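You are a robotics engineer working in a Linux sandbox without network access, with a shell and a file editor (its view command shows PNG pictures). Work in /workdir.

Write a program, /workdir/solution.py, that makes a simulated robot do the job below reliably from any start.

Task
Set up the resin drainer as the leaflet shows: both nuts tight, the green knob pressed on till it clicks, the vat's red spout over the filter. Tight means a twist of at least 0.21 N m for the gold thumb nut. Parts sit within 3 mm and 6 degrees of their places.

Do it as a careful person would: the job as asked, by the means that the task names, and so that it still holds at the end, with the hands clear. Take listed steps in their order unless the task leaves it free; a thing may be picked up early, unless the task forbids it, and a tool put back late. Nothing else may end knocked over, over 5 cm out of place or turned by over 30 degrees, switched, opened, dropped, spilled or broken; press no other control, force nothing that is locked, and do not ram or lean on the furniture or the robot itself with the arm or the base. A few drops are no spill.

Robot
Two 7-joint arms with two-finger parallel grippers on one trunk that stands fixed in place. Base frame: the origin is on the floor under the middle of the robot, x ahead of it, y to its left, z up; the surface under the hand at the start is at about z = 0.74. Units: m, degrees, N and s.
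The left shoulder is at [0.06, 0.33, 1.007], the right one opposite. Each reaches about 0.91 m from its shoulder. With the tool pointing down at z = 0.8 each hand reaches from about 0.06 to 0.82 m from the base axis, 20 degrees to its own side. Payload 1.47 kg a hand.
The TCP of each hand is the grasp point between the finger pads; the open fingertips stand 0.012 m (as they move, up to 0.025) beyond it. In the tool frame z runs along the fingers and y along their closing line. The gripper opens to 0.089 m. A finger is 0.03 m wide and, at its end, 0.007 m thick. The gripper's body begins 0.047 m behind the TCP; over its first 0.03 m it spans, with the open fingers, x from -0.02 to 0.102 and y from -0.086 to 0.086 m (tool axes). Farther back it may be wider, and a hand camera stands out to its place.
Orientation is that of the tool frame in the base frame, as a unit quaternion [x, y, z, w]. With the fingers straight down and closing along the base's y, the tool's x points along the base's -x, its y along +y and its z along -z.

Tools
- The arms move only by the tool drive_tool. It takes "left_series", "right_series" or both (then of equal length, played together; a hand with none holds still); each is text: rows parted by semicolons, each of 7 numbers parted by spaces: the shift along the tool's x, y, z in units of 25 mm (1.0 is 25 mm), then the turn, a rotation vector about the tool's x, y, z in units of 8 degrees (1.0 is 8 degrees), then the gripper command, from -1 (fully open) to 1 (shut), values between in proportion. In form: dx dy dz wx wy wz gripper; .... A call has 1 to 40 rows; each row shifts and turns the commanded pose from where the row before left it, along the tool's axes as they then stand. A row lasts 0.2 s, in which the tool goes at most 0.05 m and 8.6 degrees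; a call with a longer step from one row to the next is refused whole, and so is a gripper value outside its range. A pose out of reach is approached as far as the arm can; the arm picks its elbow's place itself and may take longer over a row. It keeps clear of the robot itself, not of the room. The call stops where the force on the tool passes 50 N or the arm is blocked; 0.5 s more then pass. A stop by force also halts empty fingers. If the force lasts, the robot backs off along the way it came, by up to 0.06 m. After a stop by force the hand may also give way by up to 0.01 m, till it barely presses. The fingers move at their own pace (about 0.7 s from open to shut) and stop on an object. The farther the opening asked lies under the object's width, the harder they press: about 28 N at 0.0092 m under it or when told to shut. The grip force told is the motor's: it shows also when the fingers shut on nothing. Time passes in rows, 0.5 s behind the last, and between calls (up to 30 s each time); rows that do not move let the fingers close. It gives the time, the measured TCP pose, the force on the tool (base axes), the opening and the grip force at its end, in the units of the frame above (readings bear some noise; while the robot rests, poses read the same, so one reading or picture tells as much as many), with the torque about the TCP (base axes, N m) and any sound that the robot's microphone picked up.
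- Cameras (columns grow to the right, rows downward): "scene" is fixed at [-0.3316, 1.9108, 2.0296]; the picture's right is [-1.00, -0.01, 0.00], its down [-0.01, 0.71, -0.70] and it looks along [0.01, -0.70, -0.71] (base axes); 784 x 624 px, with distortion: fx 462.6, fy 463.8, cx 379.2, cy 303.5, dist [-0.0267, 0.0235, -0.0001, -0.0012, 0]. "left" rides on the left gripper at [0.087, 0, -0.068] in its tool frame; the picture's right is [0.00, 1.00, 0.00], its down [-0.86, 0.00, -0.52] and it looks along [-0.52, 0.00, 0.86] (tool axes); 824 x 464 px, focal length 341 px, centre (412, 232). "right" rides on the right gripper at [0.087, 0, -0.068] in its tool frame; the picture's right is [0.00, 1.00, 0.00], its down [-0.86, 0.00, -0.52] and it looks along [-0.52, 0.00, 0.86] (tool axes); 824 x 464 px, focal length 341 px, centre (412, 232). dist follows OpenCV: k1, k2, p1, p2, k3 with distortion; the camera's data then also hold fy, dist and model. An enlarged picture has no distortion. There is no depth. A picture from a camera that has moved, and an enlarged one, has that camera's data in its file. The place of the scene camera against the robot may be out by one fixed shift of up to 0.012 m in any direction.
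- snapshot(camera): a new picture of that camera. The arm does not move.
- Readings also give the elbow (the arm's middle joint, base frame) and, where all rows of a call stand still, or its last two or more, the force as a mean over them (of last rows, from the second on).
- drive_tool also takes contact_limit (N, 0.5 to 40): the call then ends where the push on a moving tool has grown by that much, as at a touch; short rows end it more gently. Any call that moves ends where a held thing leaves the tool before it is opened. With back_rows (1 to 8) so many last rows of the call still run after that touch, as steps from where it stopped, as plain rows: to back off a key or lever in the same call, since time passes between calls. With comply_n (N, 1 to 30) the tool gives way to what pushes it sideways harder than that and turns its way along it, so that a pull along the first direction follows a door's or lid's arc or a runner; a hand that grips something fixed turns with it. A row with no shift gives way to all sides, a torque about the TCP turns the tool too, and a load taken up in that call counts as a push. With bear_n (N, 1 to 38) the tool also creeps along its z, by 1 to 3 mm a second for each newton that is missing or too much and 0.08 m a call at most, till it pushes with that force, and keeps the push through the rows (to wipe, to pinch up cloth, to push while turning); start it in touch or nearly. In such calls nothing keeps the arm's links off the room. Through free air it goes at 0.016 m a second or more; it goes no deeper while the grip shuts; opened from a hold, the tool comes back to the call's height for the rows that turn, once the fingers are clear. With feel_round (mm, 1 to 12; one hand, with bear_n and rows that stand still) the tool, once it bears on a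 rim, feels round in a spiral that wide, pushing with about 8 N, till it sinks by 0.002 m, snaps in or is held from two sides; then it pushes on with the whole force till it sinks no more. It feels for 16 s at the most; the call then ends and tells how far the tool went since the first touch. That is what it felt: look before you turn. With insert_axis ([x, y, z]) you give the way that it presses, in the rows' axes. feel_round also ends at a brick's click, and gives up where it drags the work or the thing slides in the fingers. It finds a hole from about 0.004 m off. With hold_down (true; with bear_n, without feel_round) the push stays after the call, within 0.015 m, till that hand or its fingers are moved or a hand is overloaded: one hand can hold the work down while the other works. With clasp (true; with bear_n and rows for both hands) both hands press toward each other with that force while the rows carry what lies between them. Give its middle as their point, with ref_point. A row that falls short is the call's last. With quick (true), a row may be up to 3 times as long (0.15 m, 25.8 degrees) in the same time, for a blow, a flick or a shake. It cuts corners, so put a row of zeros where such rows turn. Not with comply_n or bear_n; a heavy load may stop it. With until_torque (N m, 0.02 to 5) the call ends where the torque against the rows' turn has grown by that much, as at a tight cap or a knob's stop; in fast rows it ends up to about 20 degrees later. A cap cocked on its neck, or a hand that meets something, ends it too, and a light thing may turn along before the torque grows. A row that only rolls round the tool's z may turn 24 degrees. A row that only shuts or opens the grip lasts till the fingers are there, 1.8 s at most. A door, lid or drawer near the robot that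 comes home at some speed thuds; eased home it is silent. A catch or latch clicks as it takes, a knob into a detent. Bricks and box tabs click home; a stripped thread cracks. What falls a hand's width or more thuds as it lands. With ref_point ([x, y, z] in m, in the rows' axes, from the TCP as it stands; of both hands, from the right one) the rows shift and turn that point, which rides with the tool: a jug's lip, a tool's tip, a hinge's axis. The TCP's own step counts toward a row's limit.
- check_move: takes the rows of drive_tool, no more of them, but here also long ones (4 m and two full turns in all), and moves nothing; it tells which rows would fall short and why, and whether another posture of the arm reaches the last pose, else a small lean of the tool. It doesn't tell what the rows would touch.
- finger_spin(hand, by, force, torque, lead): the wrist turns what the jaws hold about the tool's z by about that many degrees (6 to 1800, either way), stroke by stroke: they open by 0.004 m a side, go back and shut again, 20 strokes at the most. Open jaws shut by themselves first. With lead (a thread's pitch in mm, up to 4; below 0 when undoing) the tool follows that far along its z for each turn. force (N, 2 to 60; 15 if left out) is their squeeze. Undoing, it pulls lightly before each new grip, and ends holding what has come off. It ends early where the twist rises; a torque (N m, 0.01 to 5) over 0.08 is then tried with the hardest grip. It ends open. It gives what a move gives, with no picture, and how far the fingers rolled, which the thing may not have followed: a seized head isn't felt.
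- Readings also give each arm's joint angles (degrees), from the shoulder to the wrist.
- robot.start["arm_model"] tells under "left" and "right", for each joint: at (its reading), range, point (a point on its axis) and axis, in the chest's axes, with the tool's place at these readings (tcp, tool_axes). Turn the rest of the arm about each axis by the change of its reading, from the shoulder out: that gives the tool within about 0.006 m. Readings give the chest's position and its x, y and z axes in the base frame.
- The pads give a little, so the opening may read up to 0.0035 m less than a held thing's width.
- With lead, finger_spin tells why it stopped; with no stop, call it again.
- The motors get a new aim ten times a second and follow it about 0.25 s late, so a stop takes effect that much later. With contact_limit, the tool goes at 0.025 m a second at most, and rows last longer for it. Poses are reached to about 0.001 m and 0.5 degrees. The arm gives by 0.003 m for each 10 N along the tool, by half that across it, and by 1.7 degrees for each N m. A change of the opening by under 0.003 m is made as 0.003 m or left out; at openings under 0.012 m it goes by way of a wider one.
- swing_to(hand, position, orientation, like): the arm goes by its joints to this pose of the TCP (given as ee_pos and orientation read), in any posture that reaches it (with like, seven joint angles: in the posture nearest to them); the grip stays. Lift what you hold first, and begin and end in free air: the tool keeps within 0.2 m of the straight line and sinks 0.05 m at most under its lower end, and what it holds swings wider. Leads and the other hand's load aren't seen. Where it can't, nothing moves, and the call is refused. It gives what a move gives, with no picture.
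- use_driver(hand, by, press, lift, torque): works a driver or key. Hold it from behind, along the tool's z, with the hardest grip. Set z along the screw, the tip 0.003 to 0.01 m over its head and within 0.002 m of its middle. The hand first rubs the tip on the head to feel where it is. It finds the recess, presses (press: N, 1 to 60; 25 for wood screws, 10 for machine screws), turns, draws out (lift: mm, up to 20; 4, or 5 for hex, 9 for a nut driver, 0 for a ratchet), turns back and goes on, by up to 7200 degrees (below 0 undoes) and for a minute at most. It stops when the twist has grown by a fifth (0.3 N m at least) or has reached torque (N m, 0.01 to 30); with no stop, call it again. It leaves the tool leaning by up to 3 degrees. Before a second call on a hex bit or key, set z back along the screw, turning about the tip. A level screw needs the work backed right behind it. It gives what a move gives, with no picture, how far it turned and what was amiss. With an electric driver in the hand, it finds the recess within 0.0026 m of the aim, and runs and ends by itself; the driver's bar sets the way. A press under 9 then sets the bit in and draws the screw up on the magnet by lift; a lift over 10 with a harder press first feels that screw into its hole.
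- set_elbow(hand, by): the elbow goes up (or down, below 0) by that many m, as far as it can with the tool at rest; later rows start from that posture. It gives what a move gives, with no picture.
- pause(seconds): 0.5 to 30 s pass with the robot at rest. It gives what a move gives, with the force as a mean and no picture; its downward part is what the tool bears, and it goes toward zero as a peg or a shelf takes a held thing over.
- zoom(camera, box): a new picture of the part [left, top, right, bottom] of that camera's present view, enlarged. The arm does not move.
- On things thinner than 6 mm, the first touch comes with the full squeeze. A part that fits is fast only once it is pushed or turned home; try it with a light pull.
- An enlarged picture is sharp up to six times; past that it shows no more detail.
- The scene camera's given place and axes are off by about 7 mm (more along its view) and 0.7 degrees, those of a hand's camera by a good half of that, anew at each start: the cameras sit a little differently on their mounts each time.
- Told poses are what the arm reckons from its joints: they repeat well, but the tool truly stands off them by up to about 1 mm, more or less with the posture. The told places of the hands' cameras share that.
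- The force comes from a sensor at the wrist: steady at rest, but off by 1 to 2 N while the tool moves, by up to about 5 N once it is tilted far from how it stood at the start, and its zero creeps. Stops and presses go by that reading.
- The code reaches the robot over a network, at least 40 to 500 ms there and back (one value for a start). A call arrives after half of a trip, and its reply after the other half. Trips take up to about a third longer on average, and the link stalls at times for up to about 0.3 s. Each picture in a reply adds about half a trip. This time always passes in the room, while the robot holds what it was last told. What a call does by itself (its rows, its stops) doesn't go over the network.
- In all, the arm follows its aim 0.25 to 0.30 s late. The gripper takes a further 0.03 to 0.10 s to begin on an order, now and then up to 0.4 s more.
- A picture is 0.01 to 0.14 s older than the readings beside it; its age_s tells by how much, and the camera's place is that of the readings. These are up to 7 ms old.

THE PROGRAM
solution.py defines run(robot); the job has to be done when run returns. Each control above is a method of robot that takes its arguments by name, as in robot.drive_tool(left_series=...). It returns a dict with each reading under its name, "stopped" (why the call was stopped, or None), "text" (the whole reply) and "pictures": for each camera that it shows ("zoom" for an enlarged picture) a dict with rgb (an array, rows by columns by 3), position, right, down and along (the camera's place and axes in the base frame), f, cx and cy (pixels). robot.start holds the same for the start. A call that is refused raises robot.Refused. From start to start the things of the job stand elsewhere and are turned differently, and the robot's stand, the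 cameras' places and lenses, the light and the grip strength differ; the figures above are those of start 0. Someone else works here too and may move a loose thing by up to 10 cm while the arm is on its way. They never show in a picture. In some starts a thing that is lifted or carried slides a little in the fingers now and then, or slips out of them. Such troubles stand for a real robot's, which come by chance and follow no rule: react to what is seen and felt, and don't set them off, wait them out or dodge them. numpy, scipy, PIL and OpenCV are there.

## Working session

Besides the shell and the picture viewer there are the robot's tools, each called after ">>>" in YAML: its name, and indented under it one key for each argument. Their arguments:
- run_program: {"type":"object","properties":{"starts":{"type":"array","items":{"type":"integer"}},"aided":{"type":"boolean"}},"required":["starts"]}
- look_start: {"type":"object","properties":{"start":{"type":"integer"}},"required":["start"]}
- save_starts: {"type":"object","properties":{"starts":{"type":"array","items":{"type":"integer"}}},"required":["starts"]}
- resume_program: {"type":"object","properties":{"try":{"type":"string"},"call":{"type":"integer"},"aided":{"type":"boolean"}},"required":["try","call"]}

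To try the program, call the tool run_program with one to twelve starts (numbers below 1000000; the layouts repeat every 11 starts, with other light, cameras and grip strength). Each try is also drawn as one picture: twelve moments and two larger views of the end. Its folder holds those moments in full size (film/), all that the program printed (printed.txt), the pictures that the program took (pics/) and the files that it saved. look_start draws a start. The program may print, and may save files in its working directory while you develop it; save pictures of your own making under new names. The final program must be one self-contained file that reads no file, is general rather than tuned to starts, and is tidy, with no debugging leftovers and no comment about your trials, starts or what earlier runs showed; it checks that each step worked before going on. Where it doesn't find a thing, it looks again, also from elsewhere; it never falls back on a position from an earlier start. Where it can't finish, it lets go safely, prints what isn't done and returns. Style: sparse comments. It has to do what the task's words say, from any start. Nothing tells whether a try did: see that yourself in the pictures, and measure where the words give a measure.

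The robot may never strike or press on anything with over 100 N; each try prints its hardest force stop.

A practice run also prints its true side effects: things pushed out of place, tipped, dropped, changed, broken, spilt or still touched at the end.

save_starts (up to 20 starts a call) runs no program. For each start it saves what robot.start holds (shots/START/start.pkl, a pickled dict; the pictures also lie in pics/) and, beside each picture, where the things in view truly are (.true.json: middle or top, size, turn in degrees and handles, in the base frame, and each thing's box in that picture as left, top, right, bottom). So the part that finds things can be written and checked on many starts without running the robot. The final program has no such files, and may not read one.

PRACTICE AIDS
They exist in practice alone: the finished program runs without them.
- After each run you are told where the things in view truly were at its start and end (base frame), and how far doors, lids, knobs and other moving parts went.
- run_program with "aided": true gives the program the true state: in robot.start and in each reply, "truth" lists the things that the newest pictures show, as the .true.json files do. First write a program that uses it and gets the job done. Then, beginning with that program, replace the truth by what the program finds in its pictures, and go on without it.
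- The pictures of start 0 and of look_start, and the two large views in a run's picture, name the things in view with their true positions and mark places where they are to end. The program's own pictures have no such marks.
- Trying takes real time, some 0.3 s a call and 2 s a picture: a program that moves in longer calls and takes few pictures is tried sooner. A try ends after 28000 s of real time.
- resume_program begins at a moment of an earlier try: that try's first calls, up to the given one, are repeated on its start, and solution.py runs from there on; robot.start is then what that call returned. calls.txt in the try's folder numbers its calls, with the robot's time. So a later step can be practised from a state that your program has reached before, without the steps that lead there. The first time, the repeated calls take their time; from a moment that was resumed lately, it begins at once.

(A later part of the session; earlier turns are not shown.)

```bash
cd /workdir && cat src/d_parts.py src/f_clear.py
```

```text
# ---------------------------------------------------------------- the kit

def box(dx, dy, low, high, at=(0, 0), corner=0.0, under=np.eye(4)):
    """A solid to keep clear of: (pose, half sizes and corner radius)."""
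    return (under @ shift(at[0] / 1000, at[1] / 1000, (low + high) / 2000),
            np.array([dx / 2, dy / 2, (high - low) / 2, corner]) / 1000)


def drum(radius, low, high, at=(0, 0)):
    return box(2 * radius, 2 * radius, low, high, at, radius)


def mm(x=0.0, y=0.0, z=0.0):
    return shift(x / 1000, y / 1000, z / 1000)


class Grip:
    """A way to hold a part: the tool's pose in the part's frame once the fingers are shut on it."""

    def __init__(self, width, low, tilt, cost=0.0, at=np.eye(4), beyond=18.0):
        self.width, self.tilt = width / 1000, tilt
        self.wide, self.loose = min(self.width + 0.016, WIDEST), min(self.width + 0.01, WIDEST)
        self.cost = cost + abs(tilt) / 30 + max(tilt, 0) / 90
        sin = np.sin(np.radians(tilt))
        tips = mm(beyond * sin, 0, low + 15 * abs(sin)) @ hand_down(0, tilt)
        self.pose = at @ tips @ shift(0, 0, -fingertip(self.width))


def grips(width, low, tilts, cost=0.0, **place):
    return [Grip(width, low, tilt, cost, **place) for tilt in tilts]


def shallow(width, low, cost=1.0, **place):
    """Grips that reach only just past the axis, for a part that lies on its side or stands far off."""
    return grips(width, low, (45, -45, 55, -55, 65, -65), cost, beyond=3, **place)


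def flat(width, low, reach, cost):
    """Grips for a thin part that lies on its side: the leading corner of the fingers gets so far past its axis."""
    return [Grip(width, low, s * tilt, cost, beyond=(reach - 15 * np.cos(np.radians(tilt))) / np.sin(np.radians(tilt)))
            for tilt in (45, 65, 90) for s in (1, -1)]


def from_below(width, top):
    """The same for a part that lies on its head."""
    return shallow(width, 2, 2.0, at=mm(z=top) @ rot_x(180))


def all_round(width, z, at=np.eye(4)):
    """Grips from any side that reach just past a point on the axis, for a part that lies askew."""
    return [Grip(width, -6, 0, 4.5, at @ mm(z=z) @ rot_y(turn)) for turn in range(0, 360, 20)]


class Part:
    """symmetry: how many turns about z look alike. rests: its poses on the bench, upright first."""

    def __init__(self, colours, pieces, solids, symmetry=1, holds=(), rests=()):
        mesh = (Mesh if solids else Wire)(*pieces)
        self.colours, self.mesh, self.solids = colours, mesh, solids
        self.symmetry, self.grips = symmetry, list(holds)
        self.round = symmetry > 4
        self.rests = [np.eye(4)]
        for turn in rests:
            x, y, _ = turn[:3, :3] @ mesh.middle
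            self.rests.append(shift(-x, -y, -(mesh.points @ turn[2, :3]).min()) @ turn)
        self.skin, self.facing = mesh.scatter(160)


def hole(radius, z, at):
    return lathe((radius + 0.5, z), (radius, z), (radius, z - 3), at=at)


def socket(dx, dy, inner_x, inner_y, top, at):
    return stack((0, 0, 14), (dx, dy, 14), (dx, dy, top), (inner_x, inner_y, top), (inner_x, inner_y, 14), at=at)


def ring(outer, inner, top, at):
    return lathe((0, 14), (outer, 14), (outer, top), (inner, top), (inner, 14), at=at)


SLOT, PEG, BOTTLE_RING, SPINDLE_RING = (-118, -40), (-66, -56), (0, -40), (100, -40)
SOCKETS = ((-92, 40), (92, 40))
BLOCK_HOLES = ((-85, 45), (-20, 45))
RAMP = mm(0, -60.0, 9.4) @ rot_x(25)
TUBE = lathe((17.4, 0), (28.8, 0), (28.8, 110), (17.4, 110), (17.4, 0))
ROUND = 24
BRIGHT = ("cap", "scraper", "funnel", "filter", "knob", "cradle")
TILTS = (0, 15, -15, 30, -30, 45, -45, -55, 65, -65, -78, 90, -90)
MILD, STEEP = TILTS[:7], (65, -65, 90, -90)
ON_SIDE, HEAD_DOWN = rot_y(-90), rot_y(180)

PARTS = {
    "base": Part(
        ("grey", "black"),
        [stack((0, 0, 0), (280, 160, 0), (280, 160, 11.5), (279.3, 159.3, 12.8), (277.5, 157.5, 13.7), (275, 155, 14),
               (0, 0, 14)),
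         socket(16, 62, 4.7, 51.3, 41.6, SLOT), lathe((0, 14), (13, 14), (13, 22.8), (0, 22.8), at=PEG),
         ring(32, 29, 26, BOTTLE_RING), ring(30.1, 16.3, 30, SPINDLE_RING),
         *[socket(32, 32, 20.7, 20.7, 35.6, at) for at in SOCKETS]],
        [box(280, 160, 0, 14), box(16, 62, 12, 42, SLOT), drum(13, 12, 23, PEG), drum(32, 12, 26, BOTTLE_RING),
         drum(30, 12, 30, SPINDLE_RING), *[box(32, 32, 12, 36, at) for at in SOCKETS]]),
    "block": Part(
        ("wood", "cream"),
        [brick(250, 150, 0, 34), hole(28, 34, (15, -38)), hole(10.4, 34, (-80, -38)), hole(17, 34, (45, 45))],
        [box(250, 150, 0, 34)]),
    "scraper": Part(
        ("orange", "red"),
        [stack((0, 0, 0), (4, 49.5, 0), (4, 49.5, 36.6), (4, 20.6, 56.3), (0, 0, 56.3)),
         bar((0, 0, 0, 56.3), (9.4, 18.2, 1, 56.3), (12.4, 21.2, 2.5, 58.3), (12.4, 21.2, 2.5, 121.8),
             (10.9, 19.7, 2, 123.2), (8.4, 17.2, 1, 123.8), (0, 0, 0, 123.8))],
        [box(4, 50, 0, 54), box(12, 21, 54, 124)], 2,
        grips(12.6, 84, TILTS, at=rot_z(90)) + grips(21.2, 84, MILD, 1.5)
        + flat(21.2, 64, 3.3, 1.5) + flat(21.2, 88, 1.5, 3)
        + all_round(21.2, 90) + all_round(12.6, 90, rot_z(90)), [ON_SIDE]),
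    "cap": Part(
        ("red", "pink"), [lathe((0, 16), (14.2, 16), (14.2, 0), (16.5, 0), (16.5, 18.2), (0, 18.2))],
        [drum(16.5, 0, 18.2)], ROUND,
        grips(33, 3.5, TILTS) + shallow(33, 2) + from_below(33, 18.2) + all_round(33, 9), [ON_SIDE, HEAD_DOWN]),
    "spindle": Part(
        ("wood",), [lathe((0, 0), (16, 0), (16, 127.8), (13.1, 132), (6, 132), (6, 140.6), (4.5, 143), (0, 143))],
        [drum(16, 0, 132), drum(6, 132, 143)], ROUND,
        grips(32, 88, TILTS, beyond=12) + shallow(32, 72) + grips(32, 58, STEEP, 1, beyond=7) + all_round(32, 50),
        [ON_SIDE]),
    "bottle": Part(
        ("black", "white"), [lathe((0, 0), (27.1, 0), (27.1, 69.6), (13.6, 79.8), (13.6, 100), (10.1, 100), (10.1, 60))],
        [drum(27, 0, 72), drum(20, 72, 78), drum(13.5, 78, 100)], ROUND,
        grips(54, 42, TILTS) + grips(27, 82, TILTS, 0.8) + shallow(27, 81) + all_round(54, 35), [ON_SIDE]),
    "funnel": Part(
        ("blue",),
        [lathe((7.4, 9), (7.4, 0), (9.4, 0), (9.4, 17.8), (15, 17.8), (15, 20.9), (11.7, 20.9), (30, 45), (30, 55),
               (27.6, 55), (27.6, 46), (7.4, 20.5), (7.4, 9))],
        [drum(9, 0, 18), drum(15, 18, 27), drum(21, 27, 34), drum(26, 34, 40), drum(30, 40, 55)], ROUND,
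        grips(60, 38, TILTS) + shallow(60, 33) + grips(30, -10, (65, -65), 1, beyond=5)
        + from_below(60, 55) + all_round(60, 50), [mm(z=-1.2) @ rot_y(-65), HEAD_DOWN, ON_SIDE]),
    "roll": Part(
        ("white",), [TUBE], [drum(29, 0, 110)], ROUND,
        grips(58, 72, TILTS) + grips(58, 42, STEEP, 1) + shallow(58, 72) + all_round(58, 45), [ON_SIDE]),
    "knob": Part(
        ("lime",), [lathe((0, 11), (6.2, 11), (6.2, 0), (21, 0), (21, 10.8), (19, 16), (10, 18), (0, 18.7))],
        [drum(21, 0, 18)], ROUND,
        grips(42, 3, TILTS) + shallow(42, 2) + from_below(42, 18.7) + all_round(42, 6), [HEAD_DOWN, ON_SIDE]),
    "filter": Part(
        ("pink",),
        [lathe((0, 0), (10, 0), (24, 18), (27, 18), (27, 27), (30.1, 27), (30.1, 38.2), (24.2, 38.2), (24.2, 18.5),
               (0, 5))],
        [drum(18, 0, 10), drum(27, 10, 27), drum(30, 27, 38)], ROUND,
        grips(60, 29, TILTS) + shallow(60, 24) + from_below(60, 38.2) + all_round(60, 32.5),
        [rot_y(-47), HEAD_DOWN, ON_SIDE]),
    "post": Part(
        ("wood", "grey", "black"),
        [brick(19.4, 19.4, 0, 161.7), lathe((0, 161.7), (3.8, 161.7), (3.8, 181), (3, 183), (0, 183), sides=18)],
        [box(20, 20, 0, 162), drum(4, 162, 184)], 4,
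        grips(20, 126, TILTS, beyond=7) + flat(20, 85, 6.7, 1) + all_round(20, 70)
        + [grip for low in (-5, 35, 135) for grip in flat(20, low, 4, 4)], [ON_SIDE]),
    "cradle": Part(
        ("yellow",),
        [brick(214, 36, 0, 7.6)] + [piece for s in (1, -1) for piece in (
            hole(4.7, 7.6, (s * 92, 0)), brick(4.8, 26.8, 7.6, 55, (s * 49.5, 0)),
            slab([(-60, 0), (45, 0), (45, 58.3), (-60, 9.4)], s * 28.5, 13),
            slab([(-74, 0), (-60, 0), (-60, 9.4), (-65.9, 22), (-74, 18.7)], s * 28.5, 13))],
        [box(214, 36, 0, 8)] + [solid for s in (1, -1) for solid in (
            box(5, 27, 0, 55, (s * 49.5, 0)), box(13, 14, 0, 22, (s * 28.5, -67)),
            box(13, 35, 0, 25, (s * 28.5, -42.5)), box(13, 35, 0, 42, (s * 28.5, -7.5)),
            box(13, 35, 0, 58, (s * 28.5, 27.5)))], 1,
        [grip for s in (1, -1) for width, low, x, y, cost in (
            (70, 14, 0, 32, 0), (70, 4, 0, -35, 1), (13, 22, 28.5, 32, 1.5), (13, 22, -28.5, 32, 1.5))
         for grip in grips(width, low, -s * np.sign(y) * np.array([0, 15, 30, 45, 55]), cost,
                           at=mm(x, y) @ rot_z(90 * s), beyond=0)]
        + [grip for yaw in (0, 180) for grip in grips(36, 2.5, (0,), 1.0, at=rot_z(yaw))]
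        + [grip for yaw in (90, 270) for grip in all_round(70, 28, mm(0, 33) @ rot_z(yaw))[::2]]),
    "nut": Part(
        ("wood", "yellow", "orange"), [lathe((4, 0), (8.4, 0), (8.4, 4.6), (13.8, 4.6), (13.8, 14.5), (4, 14.5), (4, 0))],
        [drum(14, 0, 14.5)], ROUND,
        grips(27.3, 5, TILTS) + shallow(27.3, 2) + from_below(27.3, 14.5) + all_round(27.3, 9.5), [ON_SIDE, HEAD_DOWN]),
    "vat": Part(
        ("black", "grey"),
        [stack((0, 0, 0), (91.8, 140, 0), (91.8, 140, 27.7), (68.2, 116.2, 27.7), (68.2, 116.2, 3.3), (0, 0, 3.3)),
         brick(26, 13, 15, 17.6, (0, -76.5))],
        [box(92, 140, 0, 3.3), box(26, 13, 12, 22, (0, -76.5))]
        + [solid for s in (1, -1) for solid in (box(12, 140, 0, 27, (s * 40, 0)), box(92, 12, 0, 27, (0, s * 64)))], 1,
        [grip for yaw in (0, 180) for grip in grips(12, 7, MILD, 0.5, at=mm(0, 64) @ rot_z(yaw), beyond=12)]
        + [grip for yaw in (90, 270) for s in (1, -1) for y, cost in ((30, 0.2), (0, 0), (-30, 0.2)) for grip in grips(
            12, 7, (0, 25, -25, 45, -45, 55, -55), cost, at=mm(s * 40, y) @ rot_z(yaw), beyond=0)],
        [HEAD_DOWN]),
    "leaflet": Part(
        ("white",), [slab([(-100, 2), (-98, 2), (50, 260), (48, 260)], 0, 421)],
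        [box(430, 20, 0, 308, under=mm(0, -97) @ rot_x(-29.5)), box(430, 200, 0, 25), box(430, 130, 0, 140, (0, 35))]),
    "fingers": Part(
        ("black",),
        [np.array(line) * [1, s, 1] for s in (1, -1) for line in (
            [(-14.4, 44.45, -25), (-14.4, 44.45, 10.9), (13, 44.45, 10.9)],
            [(14.25, 47, 11.4), (14.25, 52.4, 11.4), (14.25, 52.4, 0)], [(12.2, 55.2, -4), (12.2, 55.2, -23)])], []),
}


class Seat:
    """A part's place on its parent, how deep it goes in (mm), and its play there (mm and degrees)."""

    def __init__(self, parent, at, depth, play):
        self.parent, self.at, self.depth, self.play = parent, at, depth / 1000, play


SEATS = {
    "cap": Seat("base", mm(*PEG, 14), 9, (1, 1, 0.5, 0.5, 0.5, 0)),
    "scraper": Seat("base", mm(*SLOT, 14), 28, (0.5, 0.7, 0.5, 1.5, 1.5, 1)),
    "bottle": Seat("base", mm(*BOTTLE_RING, 14), 12, (1, 1, 0, 0, 0, 0)),
    "spindle": Seat("base", mm(*SPINDLE_RING, 14), 16, (0.4, 0.4, 0, 0.6, 0.6, 0)),
    "funnel": Seat("bottle", mm(z=82), 18, (1, 1, 0.3, 0.7, 0.7, 0)),
    "roll": Seat("spindle", mm(z=16), 127, (1, 1, 0.3, 0.4, 0.4, 0)),
    "filter": Seat("funnel", mm(z=28), 27, (0.7, 0.7, 0.3, 0.7, 0.7, 0)),
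    "knob": Seat("spindle", mm(z=132.2), 11, (1, 1, 0.5, 0, 0, 0)),
    "post1": Seat("base", mm(*SOCKETS[0], 14), 22, (0.3, 0.3, 0, 0.8, 0.8, 1.2)),
    "post2": Seat("base", mm(*SOCKETS[1], 14), 22, (0.3, 0.3, 0, 0.8, 0.8, 1.2)),
    "cradle": Seat("base", mm(0, 40, 176), 21, (2, 2, 0.5, 0.8, 0.3, 1.2)),
    "nut1": Seat("cradle", mm(-92, 0, 7.7), 14, (1, 1, 0.5, 0, 0, 0)),
    "nut2": Seat("cradle", mm(92, 0, 7.7), 14, (1, 1, 0.5, 0, 0, 0)),
    "vat": Seat("cradle", RAMP @ mm(0, 70, 0), 25, (1, 2, 0.4, 0.4, 0.4, 1)),
}
STUD, THREAD, LEAD, SPOUT = np.array([0, 0, 0.183]), 0.008, 0.00125, np.array([0, -0.0765, 0.018])


def kind(name):
    return name.rstrip("12")


def part(name):
    return PARTS[kind(name)]


@functools.cache
def squashed_roll(width):
    return Mesh(TUBE * [1, min(1.0, width / 57.6), 1])


def alike(name, pose):
    """All poses of the thing that come to the same."""
    count = part(name).symmetry
    return pose @ rot_z(np.arange(count) * 360 / count)


def alike_within(name, a, b, distance):
    """Whether two poses of the thing differ by less than distance at every point."""
    skin = part(name).skin
    return np.linalg.norm(apply(alike(name, a), skin) - apply(b, skin), axis=2).max(1).min() < distance


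def flipped(name, pose):
    """The pose with the thing's body in the same place, but the other way round."""
    body = part(name).solids[0][0]
    return pose @ body @ rot_x(180) @ inverse(body)


def middle(name, pose):
    return apply(pose, part(name).mesh.middle[None])[0]


def span(name, pose):
    """The heights of the thing's lowest and highest points."""
    heights = apply(pose, part(name).mesh.points)[:, 2]
    return heights.min(), heights.max()


def skin_balls(name, pose):
    return np.column_stack([apply(pose, part(name).skin), np.full(len(part(name).skin), 0.002)])


# ---------------------------------------------------------------- clearance

def gripper_balls(opening):
    """Balls (x, y, z, radius) round the gripper in the tool frame, with the margin each needs."""
    w, tip = opening * 500, fingertip(opening) * 1000
    knee = np.array([np.interp(w, (0, 13.5, 29, 44.5), v) for v in ((41, 54, 66, 76), (-48, -52, -62, -73))])
    balls = [(x, y, z, 29) for x in (-4, 12) for y in (-28, 0, 28) for z in (-72,)]
    balls += [(0, y, z, 44) for y in (-16, 16) for z in (-100, -130)]
    balls += [(-42, 0, -103, 27), (50, 0, -112, 22), (70, 0, -100, 20), (90, 0, -86, 29)]
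    for s in (1, -1):
        balls += [(x, s * (w + 3.5), tip - 3.5, 5) for x in (-11.5, -4, 4, 11.5)]
        balls += [(x, s * (w + 6.5), tip - z, 8.5) for x in (-9, 0, 9) for z in (15, 26, 37)]
        for t in (0, 1 / 3, 2 / 3, 1):
            y, z = (1 - t) * np.array([w + 8, tip - 50]) + t * knee
            balls.append((0, s * y, z, 15))
        balls.append((0, s * (knee[0] + 35) / 2, knee[1] / 2 - 45, 18))
    return np.array(balls) / 1000


ARM_BALLS = [np.array(balls) / 1000 for balls in (
    [(0, 0, 110, 80), (10, 0, 200, 75), (52, 0, 293, 95)],
    [(-55, 0, 50, 80), (-77, 0, 130, 65), (-77, 0, 200, 65), (-77, 0, 270, 75), (-77, 0, 342, 80)],
    [(-45, 0, 0, 65), (-76, 0, -25, 55), (-76, 0, 30, 55), (-76, 0, 80, 50)])]


def carried(poses, balls):
    """The balls, put at each of the poses."""
    centres = apply(poses, balls[:, :3])
    return np.concatenate([centres, np.broadcast_to(balls[:, 3:], centres.shape[:-1] + (1,))], -1)


def arm_balls(links):
    return np.concatenate([carried(link, balls) for link, balls in zip(links, ARM_BALLS)], -2)


def ball_gaps(a, b):
    """Least gap between two sets of balls, for each leading index."""
    d = np.linalg.norm(a[..., :, None, :3] - b[..., None, :, :3], axis=-1)
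    return (d - a[..., :, None, 3] - b[..., None, :, 3]).min((-1, -2))


class Obstacle:
    FAR = 0.04

    def __init__(self, solids, pose=np.eye(4)):
        self.solids = [(inverse(pose @ at), size) for at, size in solids]
        signs = np.array(np.meshgrid(*[(-1, 1)] * 3)).reshape(3, -1).T
        corners = np.concatenate([apply(pose @ at, signs * size[:3]) for at, size in solids])
        self.low, self.high = corners.min(0) - self.FAR, corners.max(0) + self.FAR

    def gaps(self, balls):
        """Least gap to each set of balls (sets by balls by 4), up to FAR."""
        near = np.ones(balls.shape[:2], bool)
        for k in range(3):
            near &= (balls[..., k] + balls[..., 3] > self.low[k]) & (balls[..., k] - balls[..., 3] < self.high[k])
        out = np.full(near.shape, self.FAR)
        near_balls = balls[near]
        least = np.full(len(near_balls), self.FAR)
        for into, size in self.solids if len(near_balls) else ():
            x, y, z = (np.abs(apply(into, near_balls[:, :3])) - size[:3] + [size[3], size[3], 0]).T
            side = np.hypot(np.maximum(x, 0), np.maximum(y, 0)) + np.minimum(np.maximum(x, y), 0) - size[3]
            d = np.hypot(np.maximum(side, 0), np.maximum(z, 0)) + np.minimum(np.maximum(side, z), 0)
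            least = np.minimum(least, d - near_balls[:, 3])
        out[near] = least
        return out.min(1)


def trunk(chains):
    """The robot's own stand."""
    solids = [drum(90, 0, 1420, (-50, 0)), box(300, 200, 1350, 1650, (0, 0)), box(260, 860, 560, 760, (30, 0))]
    return Obstacle(solids + [drum(80, 700, 1080, chain.shoulder[:2] * 1000) for chain in chains])
```

```bash
cd /workdir && cat src/e_view.py src/i_fit.py
```

```text
# ---------------------------------------------------------------- pictures and edge fitting

# Each colour is a stretch in (log R/G, log B/G), counted from the bench's green.
HUES = {"bench": ((-0.08, -0.04), (0.05, 0.04)), "blue": ((0.08, 0.38), (-0.2, 0.9)),
        "lime": ((-0.05, -0.38), (-0.12, -0.9)), "pink": ((0.58, 0.24), (0.95, 0.38)),
        "red": ((0.88, 0.11), (1.5, 0.05)), "orange": ((0.8, -0.1), (0.95, -0.7)),
        "yellow": ((0.5, -0.4), (0.48, -1.2)), "wood": ((0.44, -0.07), (0.58, -0.2)),
        "grey": ((0.26, 0.2), (0.4, 0.08)), "cream": ((0.33, 0.04), (0.38, -0.04))}


def hue_table():
    grid = np.stack(np.meshgrid(*[np.arange(-100, 100) / 50] * 2, indexing="ij"), -1)
    likeness = {}
    for name, ends in HUES.items():
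        a, b = np.array(ends)
        share = np.clip((grid - a) @ (b - a) / ((b - a) ** 2).sum(), 0, 1)[..., None]
        likeness[name] = np.exp(-np.linalg.norm(grid - a - share * (b - a), axis=-1) / 0.03)
    total = sum(likeness.values())
    return {name: (value / total).astype(np.float32).ravel() for name, value in likeness.items()}


HUE_TABLE = hue_table()


class Lens:
    """What is learnt about a hand camera: how it truly sits, and how it renders the bench."""

    def __init__(self):
        self.mount, self.green = np.eye(4), None


class View:
    """One picture of a hand camera."""

    def __init__(self, picture, lens, tool, opening, arm):
        self.lens, self.tool, self.arm = lens, tool, arm
        self.told = frame(picture["position"], Rotation.from_matrix(np.column_stack(
            [picture["right"], picture["down"], picture["along"]])).as_matrix())
        self.f, self.centre = picture["f"], np.array([picture["cx"], picture["cy"]]) - 0.5
        self.picture, self.rgb = picture, picture["rgb"]
        self.size = np.array(self.rgb.shape[1::-1])
        smooth = cv2.GaussianBlur(self.rgb.astype(np.float32), (0, 0), 0.8)
        tone = np.sqrt(smooth + 8.0)
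        self.tone = 2.0 * tone - 1.3 * tone.mean(2, keepdims=True)
        self.screens = [(finger_mesh(opening, 1.5), tool)]
        logs = np.log(cv2.GaussianBlur(smooth, (0, 0), 0.8) + 6.0)
        if lens.green is None:
            uv = self.project(np.mgrid[0.25:1:40j, -0.45:0.45:40j, BENCH:BENCH:1j].reshape(3, -1).T)[0]
            seen = logs[tuple(uv[self.inside(uv)].astype(int).T[::-1])]
            greenness = seen[:, 1] - seen[:, 0]
            lens.green = np.median(seen[greenness > np.percentile(greenness, 50)], axis=0)
        logs -= lens.green
        cell = np.clip((logs[..., ::2] - logs[..., 1:2]) * 50 + 100.5, 0, 199).astype(np.uint16)
        self.hue, self.light = cell[..., 0] * 200 + cell[..., 1], logs[..., 1].astype(np.float16)

    @property
    def camera(self):
        return self.told @ self.lens.mount

    def colour(self, names, where=...):
        """How much each pixel looks like one of the colours."""
        hue, light = self.hue[where], self.light[where].astype(np.float32)
        likeness = [HUE_TABLE[name][hue] for name in names if name in HUES]
        if "black" in names:
            likeness.append(np.clip((-0.55 - light) / 0.2, 0, 1) * (1 - HUE_TABLE["bench"][hue]))
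        if "white" in names:
            likeness.append(np.clip((light + 0.25) / 0.2, 0, 1) * HUE_TABLE["grey"][hue] + HUE_TABLE["cream"][hue])
        return np.minimum(sum(likeness), 1)

    def project(self, points):
        camera = self.camera
        local = (points - camera[:3, 3]) @ camera[:3, :3]
        return self.f * local[..., :2] / np.maximum(local[..., 2:], 1e-3) + self.centre, local[..., 2]

    def inside(self, uv, border=0):
        return ((uv >= border) & (uv <= self.size - 1 - border)).all(-1)

    def faces(self, mesh, pose):
        uv, depth = self.project(apply(pose, mesh.points))
        return (depth > 0.03).any() and (uv.max(0) > 0).all() and (uv.min(0) < self.size).all()

    def eye(self, pose):
        return (inverse(pose) @ self.camera)[:3, 3]

    def shaded(self, points, balls):
        """Which points (rows) lie behind which balls (columns)."""
        eye = self.camera[:3, 3]
        rays, centres = points - eye, balls[:, :3] - eye
        along = unit(rays) @ centres.T
        return (((centres ** 2).sum(1) - along ** 2 < balls[:, 3] ** 2) & (along > -balls[:, 3])
                & (along - balls[:, 3] < np.linalg.norm(rays, axis=1)[:, None]))

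    def hidden(self, points, bodies):
        """Which points lie behind the robot or one of the (mesh, pose) bodies."""
        uv, depth = self.project(points)
        out, bodies = self.shaded(points, self.arm).any(1), self.screens + bodies
        bounds = np.array([[*apply(pose, mesh.middle[None])[0], mesh.radius] for mesh, pose in bodies])
        for k in np.flatnonzero(self.shaded(points, bounds).any(0)):
            mesh, pose = bodies[k]
            t, z = self.project(apply(pose, mesh.facing(self.eye(pose))[0]))
            t, z = t[z.min(1) > 0.005], z[z.min(1) > 0.005]
            if not len(t):
                continue
            near = np.flatnonzero(~out & ((uv >= t.min((0, 1))) & (uv <= t.max((0, 1)))).all(1))
            corners = np.concatenate([t, np.ones((len(t), 3, 1))], 2)
            flat = np.abs(np.linalg.det(corners)) < 1e-3
            if not len(near) or flat.all():
                continue
            weights = np.linalg.inv(corners[~flat]).transpose(2, 1, 0).astype(np.float32)
            w = np.column_stack([uv[near], np.ones(len(near))]).astype(np.float32) @ weights
            i, j = np.nonzero(w.min(0) >= 0)
            nearness = (w[:, i, j].T / z[~flat][j]).sum(1)
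            out[near[i[nearness * (depth[near[i]] - 0.002) > 1]]] = True
        return out

    def cover(self, bodies, balls=()):
        """A mask of the bodies and balls, a little wide."""
        mask = np.zeros(self.hue.shape, np.uint8)
        for mesh, pose in bodies:
            t, z = self.project(apply(pose, mesh.facing(self.eye(pose))[0]))
            for corners in t[z.min(1) > 0.005].round().astype(np.int32):
                cv2.fillConvexPoly(mask, corners, 1)
        for ball in balls:
            uv, depth = self.project(ball[:3])
            if depth > ball[3]:
                cv2.circle(mask, (int(uv[0]), int(uv[1])), int(1.2 * self.f * ball[3] / depth), 1, -1)
        return cv2.dilate(mask, np.ones((7, 7), np.uint8)).astype(np.float32)

    def plan(self, image, z, corner, cell, shape):
        """The image as it lies on the level z: rows along x, columns along y."""
        camera = self.camera
        lens = np.array([[self.f, 0, self.centre[0]], [0, self.f, self.centre[1]], [0, 0, 1]])
        warp = lens @ camera[:3, :3].T @ np.column_stack([Y * cell, X * cell, [*corner, z] - camera[:3, 3]])
        ahead = warp[2, 0] * np.arange(shape[1]) + warp[2, 1] * np.arange(shape[0])[:, None] + warp[2, 2] > 0.03
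        flat = cv2.warpPerspective(image, warp, shape[::-1], flags=cv2.INTER_LINEAR | cv2.WARP_INVERSE_MAP)
        return flat * ahead[..., None]

    @staticmethod
    def sample(image, uv):
        uv = uv.astype(np.float32)
        return cv2.remap(image, uv[..., 0], uv[..., 1], cv2.INTER_LINEAR, borderMode=cv2.BORDER_REPLICATE)


class Outline:
    """Points on the edges that a body shows in a view, and the contrast met across each.

    With colours, an edge counts only if one of them lies beside it. pins: where the points lie, if that is known."""

    def __init__(self, view, mesh, pose, others, count=900, colours=()):
        self.view, self.colours, self.pins = view, colours, None
        shown = mesh.facing(view.eye(pose))[1]
        uv, depth = view.project(apply(pose, mesh.edges[shown]))
        length = np.linalg.norm(uv[:, 1] - uv[:, 0], axis=1) * (depth.min(1) > 0.03)
        total = np.concatenate([[0], np.cumsum(length)])
        marks = np.arange(1.0, total[-1], max(3.0, total[-1] / 8000))
        k = np.searchsorted(total, marks) - 1
        share = ((marks - total[k]) / length[k])[:, None]
        local = mesh.edges[shown[k], 0] * (1 - share) + mesh.edges[shown[k], 1] * share
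        world = apply(pose, local)
        keep = np.flatnonzero(view.inside(view.project(world)[0], 4))
        keep = keep[::len(keep) // count + 1]
        keep = keep[~view.hidden(world[keep], [(mesh, pose), *others])]
        self.local, self.along = local[keep], unit(uv[k[keep], 1] - uv[k[keep], 0])
        self.across = self.along[:, ::-1] * [1, -1]

    def scan(self, pose, reach):
        """Read the contrast up to reach (m) to both sides of the edges at this pose."""
        view, camera = self.view, self.view.camera
        self.world = apply(pose, self.local)
        uv, depth = view.project(self.world)
        self.scale = view.f / np.maximum(depth, 0.03)
        self.pixels = int(np.clip(reach * np.median(self.scale), 3, 70))
        steps = np.arange(-self.pixels - 1, self.pixels + 2)[:, None]
        line = uv[:, None] + steps * self.across[:, None]
        profile = sum(view.sample(view.tone, line + s * self.along[:, None]) for s in (-1.5, 0, 1.5)) / 3
        self.contrast = np.linalg.norm(profile[:, 2:] - profile[:, :-2], axis=2) * view.inside(line[:, 1:-1], 1)
        if self.colours and len(line):
            where = np.clip(line[:, 1:-1] + 0.5, 0, view.size - 1).astype(int)
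            own = cv2.dilate(view.colour(self.colours, (where[..., 1], where[..., 0])), np.ones((1, 5), np.uint8))
            self.contrast *= np.clip(1 + own - np.median(own.max(1)), 0.02, 1)
        tilt = -(self.across * (uv - view.centre)).sum(1) / view.f
        self.slope = np.column_stack([self.across, tilt]) @ camera[:3, :3].T * self.scale[:, None]

    def jacobian(self, origin):
        """Pixels across each edge per shift and turn of the body about origin."""
        return np.hstack([self.slope, np.cross(self.world - origin, self.slope)])

    def merit(self):
        """How much of an edge there is at each offset."""
        c = self.contrast
        ridge = c - 0.7 * cv2.blur(c, (9, 1))
        return np.sqrt(np.clip(ridge / 1.2, 0, 1)).astype(np.float32)

    def nearest(self):
        """Offset (pixels) of the best edge near each point, and a weight for it."""
        if self.pins is not None:
            return ((self.pins - self.view.project(self.world)[0]) * self.across).sum(1), np.ones(len(self.pins))
        c, rows = self.contrast, np.arange(len(self.contrast))
        offsets = np.arange(1, c.shape[1] - 1) - self.pixels
        peak = (c[:, 1:-1] >= c[:, :-2]) & (c[:, 1:-1] > c[:, 2:])
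        score = peak * np.sqrt(c[:, 1:-1]) * np.exp(-(offsets / self.pixels) ** 2)
        k = score.argmax(1)
        a, b, d = c[rows, k], c[rows, k + 1], c[rows, k + 2]
        found = offsets[k] + np.clip(0.5 * (a - d) / np.minimum(a - 2 * b + d, -1e-6), -0.5, 0.5)
        return found, np.clip((b - 0.2) / 0.5, 0, 1) * peak[rows, k]


# ---------------------------------------------------------------- fitting shapes to pictures

UNITS = np.array([0.001] * 3 + [np.pi / 180] * 3)


class Guess:
    """A thing's pose and its slack: mm along, then degrees about, the axes of a frame."""

    def __init__(self, name, pose, slack, about=None, mesh=None):
        self.name, self.part, self.pose, self.mesh = name, part(name), pose, mesh or part(name).mesh
        about = shift(*pose[:3, 3]) if about is None else about
        self.origin, self.moved = about[:3, 3].copy(), np.zeros(6)
        self.basis = np.kron(np.eye(2), about[:3, :3]) * slack * UNITS
        if self.part.round:
            axis = pose[:3, 2]
            if np.linalg.norm(np.cross(axis, self.origin - pose[:3, 3])) < 0.005:
                self.basis[3:] -= np.outer(axis, axis) @ self.basis[3:]
        self.outlines = []

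    def nudge(self, step):
        move = self.basis @ step
        self.pose = shift(*self.origin) @ twist(move) @ shift(*-self.origin) @ self.pose
        self.origin, self.moved = self.origin + move[:3], self.moved + step

    def trace(self, views, others):
        mesh, colours = self.mesh, self.part.colours * (self.name in BRIGHT)
        outlines = (Outline(view, mesh, self.pose, others, colours=colours) for view in views if view.faces(mesh, self.pose))
        self.outlines = [outline for outline in outlines if len(outline.local) >= 8]

    def search(self):
        """Try a grid over the three freedoms that show most, and go to where the edges lie best."""
        if not self.outlines:
            return
        lever = np.hstack([np.ones(3), np.full(3, 0.7 * self.mesh.radius)])
        for outline in self.outlines:
            outline.scan(self.pose, 3 * np.linalg.norm(self.basis * lever[:, None], 2))
        slopes = [outline.jacobian(self.origin) @ self.basis for outline in self.outlines]
        stacked = np.concatenate(slopes)
        gains, ways = np.linalg.svd(stacked / np.sqrt(len(stacked)), full_matrices=False)[1:]
        pitch = max(1.0, (np.prod(np.maximum(5 * gains[:3], 1.5)) / 6000) ** (1 / 3))
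        ticks = [np.arange(-int(2.5 * gain / pitch), int(2.5 * gain / pitch) + 1) * pitch / max(gain, 1e-6)
                 for gain in gains[:3]]
        steps = np.stack(np.meshgrid(*ticks), -1).reshape(-1, 3) @ ways[:3]
        total, skip = np.zeros(len(steps)), len(stacked) // 900 + 1
        for outline, slope in zip(self.outlines, slopes):
            merit = cv2.GaussianBlur(outline.merit()[::skip], (9, 1), 0.6 * pitch)
            at = np.clip(steps @ slope[::skip].T + outline.pixels + 0.5, 0, 2 * outline.pixels).astype(np.int32)
            total += merit[np.arange(len(merit)), at].sum(1)
        self.nudge(steps[(total * skip / len(stacked) - 0.004 * ((steps + self.moved) ** 2).sum(1)).argmax()])

    def edges(self, known):
        """For each outline point: how far off the nearest edge lies (1 is the tolerance), its weight, and whether it
        is clear of the edges of other things, which known gives as a mask for each view."""
        found = [np.zeros((3, 0))]
        for outline in self.outlines:
            outline.scan(self.pose, 0.002)
            view, (offset, weight) = outline.view, outline.nearest()
            shared = View.sample(known[view], view.project(outline.world)[0][None])[0] if known else 0 * offset
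            found.append([np.abs(offset) / (1.0 + 0.0006 * outline.scale), weight, shared == 0])
        return np.hstack(found)

    def support(self, known=None):
        """The share of the visible outline that lies on edges."""
        off, weight, clear = self.edges(known)
        return (weight * clear)[off < 1].sum() / max(clear.sum(), 0.7 * len(off), 1)

    def evidence(self, known=None):
        """Outline points that lie on edges, less those that don't."""
        off, weight, clear = self.edges(known)
        merits = weight * np.exp(-1.5 * off ** 2) - 0.4
        return np.where(clear, merits, np.minimum(merits, 0)).sum()


def settle(guesses, reaches, lenses=()):
    """Least squares on the edges, for the guesses and for the mounts of the lenses."""
    mount_slack = np.array([4, 4, 4, 0.5, 0.5, 0.5]) * UNITS
    size = 6 * (len(guesses) + len(lenses))
    for reach in reaches:
        rows, offsets, weights, noises = [np.zeros((0, size))], [[]], [[]], [[]]
        for k, guess in enumerate(guesses):
            for outline in guess.outlines:
                outline.scan(guess.pose, reach)
                offset, weight = outline.nearest()
                row = np.zeros((len(offset), size // 6, 6))
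                row[:, k] = outline.jacobian(guess.origin) @ guess.basis
                if outline.view.lens in lenses:
                    camera = outline.view.camera
                    row[:, len(guesses) + lenses.index(outline.view.lens)] = (
                        -outline.jacobian(camera[:3, 3]) @ np.kron(np.eye(2), camera[:3, :3]) * mount_slack)
                rows.append(row.reshape(-1, size))
                offsets.append(offset)
                weights.append(weight * min(0.5, np.sqrt(12 / len(offset))))
                noises.append(np.hypot(0.4, max(0.0003, reach / 8) * outline.scale))
        rows, offsets, weights, noises = (np.concatenate(v) for v in (rows, offsets, weights, noises))
        rows, offsets = rows / noises[:, None], offsets / noises
        moved = np.concatenate([guess.moved for guess in guesses] + [
            np.concatenate([lens.mount[:3, 3], turn_between(np.eye(4), lens.mount)]) / mount_slack for lens in lenses])
        step = np.zeros(size)
        for _ in range(4):
            weighted = rows.T * (weights / (1 + (offsets - rows @ step) ** 2 / 3) ** 1.5)
            step = np.linalg.solve(weighted @ rows + np.eye(size), weighted @ offsets - moved)
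        for k, guess in enumerate(guesses):
            guess.nudge(step[6 * k:6 * k + 6])
        for lens, change in zip(lenses, step.reshape(-1, 6)[len(guesses):]):
            lens.mount = lens.mount @ twist(change * mount_slack)


def fit(guess, views, others, first=0.002):
    guess.trace(views, others)
    guess.search()
    guess.trace(views, others)
    settle([guess], (first, 0.002, 0.0015))
    return guess


def edge_mask(view, bodies):
    """Where the picture has the edges of the (mesh, pose) bodies."""
    mask = np.zeros(view.hue.shape, np.uint8)
    for mesh, pose in bodies:
        if view.faces(mesh, pose):
            uv, depth = view.project(apply(pose, Outline(view, mesh, pose, bodies, 2000).local))
            for point, radius in zip(uv.round().astype(int), 2 + 0.001 * view.f / depth):
                cv2.circle(mask, point.tolist(), round(radius), 1, -1)
    return mask


def tint(name, pose, views, others):
    """Of the thing's visible surface: the shares in its own colours and in the bench's, and its size in points."""
    thing, own, bench = part(name), [[]], [[]]
    for view in views:
        points = apply(pose, thing.skin[((view.eye(pose) - thing.skin) * thing.facing).sum(1) > 0.3 * np.linalg.norm(view.eye(pose))])
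        uv, depth = view.project(points)
        uv = uv[view.inside(uv, 1) & (depth > 0.03) & ~view.hidden(points, others)]
        where = tuple(uv.round().astype(int).T[::-1])
        own.append(view.colour(thing.colours, where))
        bench.append(view.colour(("bench",), where))
    own, bench = np.concatenate(own), np.concatenate(bench)
    return (own.mean(), bench.mean(), len(own)) if len(own) else (0.0, 0.0, 0)


def spout_shows(pose, views, others):
    """Whether there is red where the vat, lying so, has its spout: from 0 to 1."""
    points = apply(pose, SPOUT + np.mgrid[-0.009:0.009:5j, -0.003:0.003:3j, 0:0:1j].reshape(3, -1).T)
    red = [0.0]
    for view in views:
        uv = view.project(points)[0]
        uv = uv[view.inside(uv, 1) & ~view.hidden(points, others + [(PARTS["vat"].mesh, pose)])]
        if len(uv) > 5:
            red.append(view.colour(("red", "pink", "orange"), tuple(uv.round().astype(int).T[::-1])).mean())
    return min(1.0, 2 * max(red))


# ---------------------------------------------------------------- finding things by their colour

CORNER, CELL, CELLS = np.array([0.1, -0.9]), 0.005, (210, 360)


class Ballot:
    """The pictures' votes on where in space a colour is, known things left out. For a shiny thing edges vote, too."""

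    def __init__(self, views, colours, known, shiny=False):
        self.views, self.sheets = views, []
        for view in views:
            valid = 1 - view.cover(view.screens, view.arm)
            for name, pose in known.items():
                if view.faces(part(name).mesh, pose):
                    confusing = name == "leaflet" or set(part(name).colours) <= set(colours)
                    valid *= 1 - view.cover([(part(name).mesh, pose)]) * (1 if confusing else view.colour(part(name).colours))
            vote = 0.65 * view.colour(colours) + 0.35 * (1 - view.colour(("bench",))) * (colours != ("bench",))
            if shiny:
                steep = np.linalg.norm(cv2.morphologyEx(view.tone, cv2.MORPH_GRADIENT, np.ones((3, 3), np.uint8)), axis=2)
                vote = np.maximum(vote, cv2.GaussianBlur(np.clip(steep / 0.7 - 0.6, 0, 1), (0, 0), 3))
            self.sheets.append(np.dstack([vote * valid, valid]))

    def level(self, z):
        votes = sum(view.plan(sheet, z, CORNER, CELL, CELLS) for view, sheet in zip(self.views, self.sheets))
        return (votes[..., 0] / (votes[..., 1] + 0.4)).astype(np.float32)

    def candidates(self, name, rest, allowed, count):
        """The places where the thing's shape, resting so, holds most votes: (score, pose)."""
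        thing = part(name)
        points = apply(rest, thing.mesh.points)
        low, high, upright = points[:, 2].min(), points[:, 2].max(), abs(rest[2, 2]) > 0.999
        if kind(name) == "post" and upright:
            low = 0.84 * high  # below that its sides mirror the bench
        layers = int(np.clip((high - low) / 0.012, 2, 5))
        heights = low + (np.arange(layers) + 0.5) / layers * (high - low)
        half = int(np.hypot(*points[:, :2].T).max() / CELL) + 5
        grid = np.mgrid[-half:half + 1, -half:half + 1].reshape(2, -1).T * CELL
        solid = Obstacle(thing.solids, rest)
        gaps = np.array([solid.gaps(np.column_stack([grid, np.full(len(grid), z), np.zeros(len(grid))])[:, None])
                         for z in heights]).reshape(layers, 2 * half + 1, -1)
        body = (gaps < 0.001).astype(np.float32)
        around = cv2.floodFill((gaps.min(0) < 0.004).astype(np.uint8), None, (0, 0), 2)[1] == 2
        halo = around & (gaps.min(0) < 0.018)
        kernels = (body / body.sum() - halo / halo.sum() / layers).astype(np.float32)
        levels = [self.level(BENCH + z) for z in heights]
        yaws = [0] if thing.round and upright else np.arange(0, 360, 7.5 if half > 20 else 15)
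        scores = np.array([allowed * sum(
            cv2.filter2D(level, -1, cv2.warpAffine(kernel, cv2.getRotationMatrix2D((half, half), yaw, 1), kernel.shape))
            for level, kernel in zip(levels, kernels)) for yaw in yaws])
        found = []
        for _ in range(count):
            k, i, j = np.unravel_index(scores.argmax(), scores.shape)
            found.append((scores[k, i, j], shift(*CORNER + np.array([i, j]) * CELL, BENCH) @ rot_z(yaws[k]) @ rest))
            near = max(4, half // 3)
            scores[np.abs(wrap(np.array(yaws) - yaws[k])) < 50, max(i - near, 0):i + near, max(j - near, 0):j + near] = 0
        return found

    def tumbles(self, name, cells, count):
        """Poses over the cells, however turned, in which the thing's skin lies on its colour in the pictures."""
        mesh, rng = part(name).mesh, np.random.default_rng(0)
        maps = [np.log(cv2.GaussianBlur(sheet[..., 0] + 0.18 * (1 - sheet[..., 1]) + 0.1, (0, 0), 1.0) / 0.35)
                for sheet in self.sheets]

        def votes(points, normals=None):
            total = 0.0
            for view, image in zip(self.views, maps):
                uv, depth = view.project(points)
                at = np.clip(uv + 0.5, 0, view.size - 1).astype(int)
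                area = 1 if normals is None else np.abs(normals @ unit(points[:, 0] - view.camera[:3, 3])[..., None])[..., 0]
                total = total + area * image[at[..., 1], at[..., 0]] * (view.inside(uv) & (depth > 0.03))
            return total

        grid = np.concatenate([loop(cells, BENCH + z) for z in np.arange(0.005, 0.25, 0.008)])
        odds = votes(grid)
        odds = np.exp(2.5 * np.minimum(odds - np.sort(odds)[-min(60, len(odds))], 0))
        skin, size = part(name).skin[::2] - mesh.middle, 2400
        turns = Rotation.random(size, random_state=0).as_matrix()
        centres = grid[rng.choice(len(grid), size, p=odds / odds.sum())]
        centres = centres - 0.6 * np.einsum("nij,nj->ni", turns, skin[rng.integers(len(skin), size=size)])
        scores = np.full(size, -np.inf)
        for step in range(70):
            stride = np.exp(rng.uniform(np.log(0.0006), np.log(0.012), (len(scores), 1)))
            turned = Rotation.from_rotvec(rng.normal(size=centres.shape) * 1.5 * stride / mesh.radius).as_matrix() @ turns
            moved = centres + rng.normal(size=centres.shape) * stride
            points = skin @ turned.transpose(0, 2, 1)
            moved[:, 2] = np.maximum(moved[:, 2], BENCH - points[..., 2].min(1))
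            new = votes(points + moved[:, None], part(name).facing[::2] @ turned.transpose(0, 2, 1)).mean(1)
            better = new > scores
            turns[better], centres[better], scores[better] = turned[better], moved[better], new[better]
            keep = np.argsort(-scores)[:max(400, int(0.94 * len(scores)))]
            turns, centres, scores = turns[keep], centres[keep], scores[keep]
        found = []
        for centre, turn in zip(centres, turns):
            pose = frame(centre, turn) @ shift(*-mesh.middle)
            if len(found) < count and not any(alike_within(name, pose, known, 0.3 * mesh.radius) for known in found):
                found.append(pose)
        return found
```

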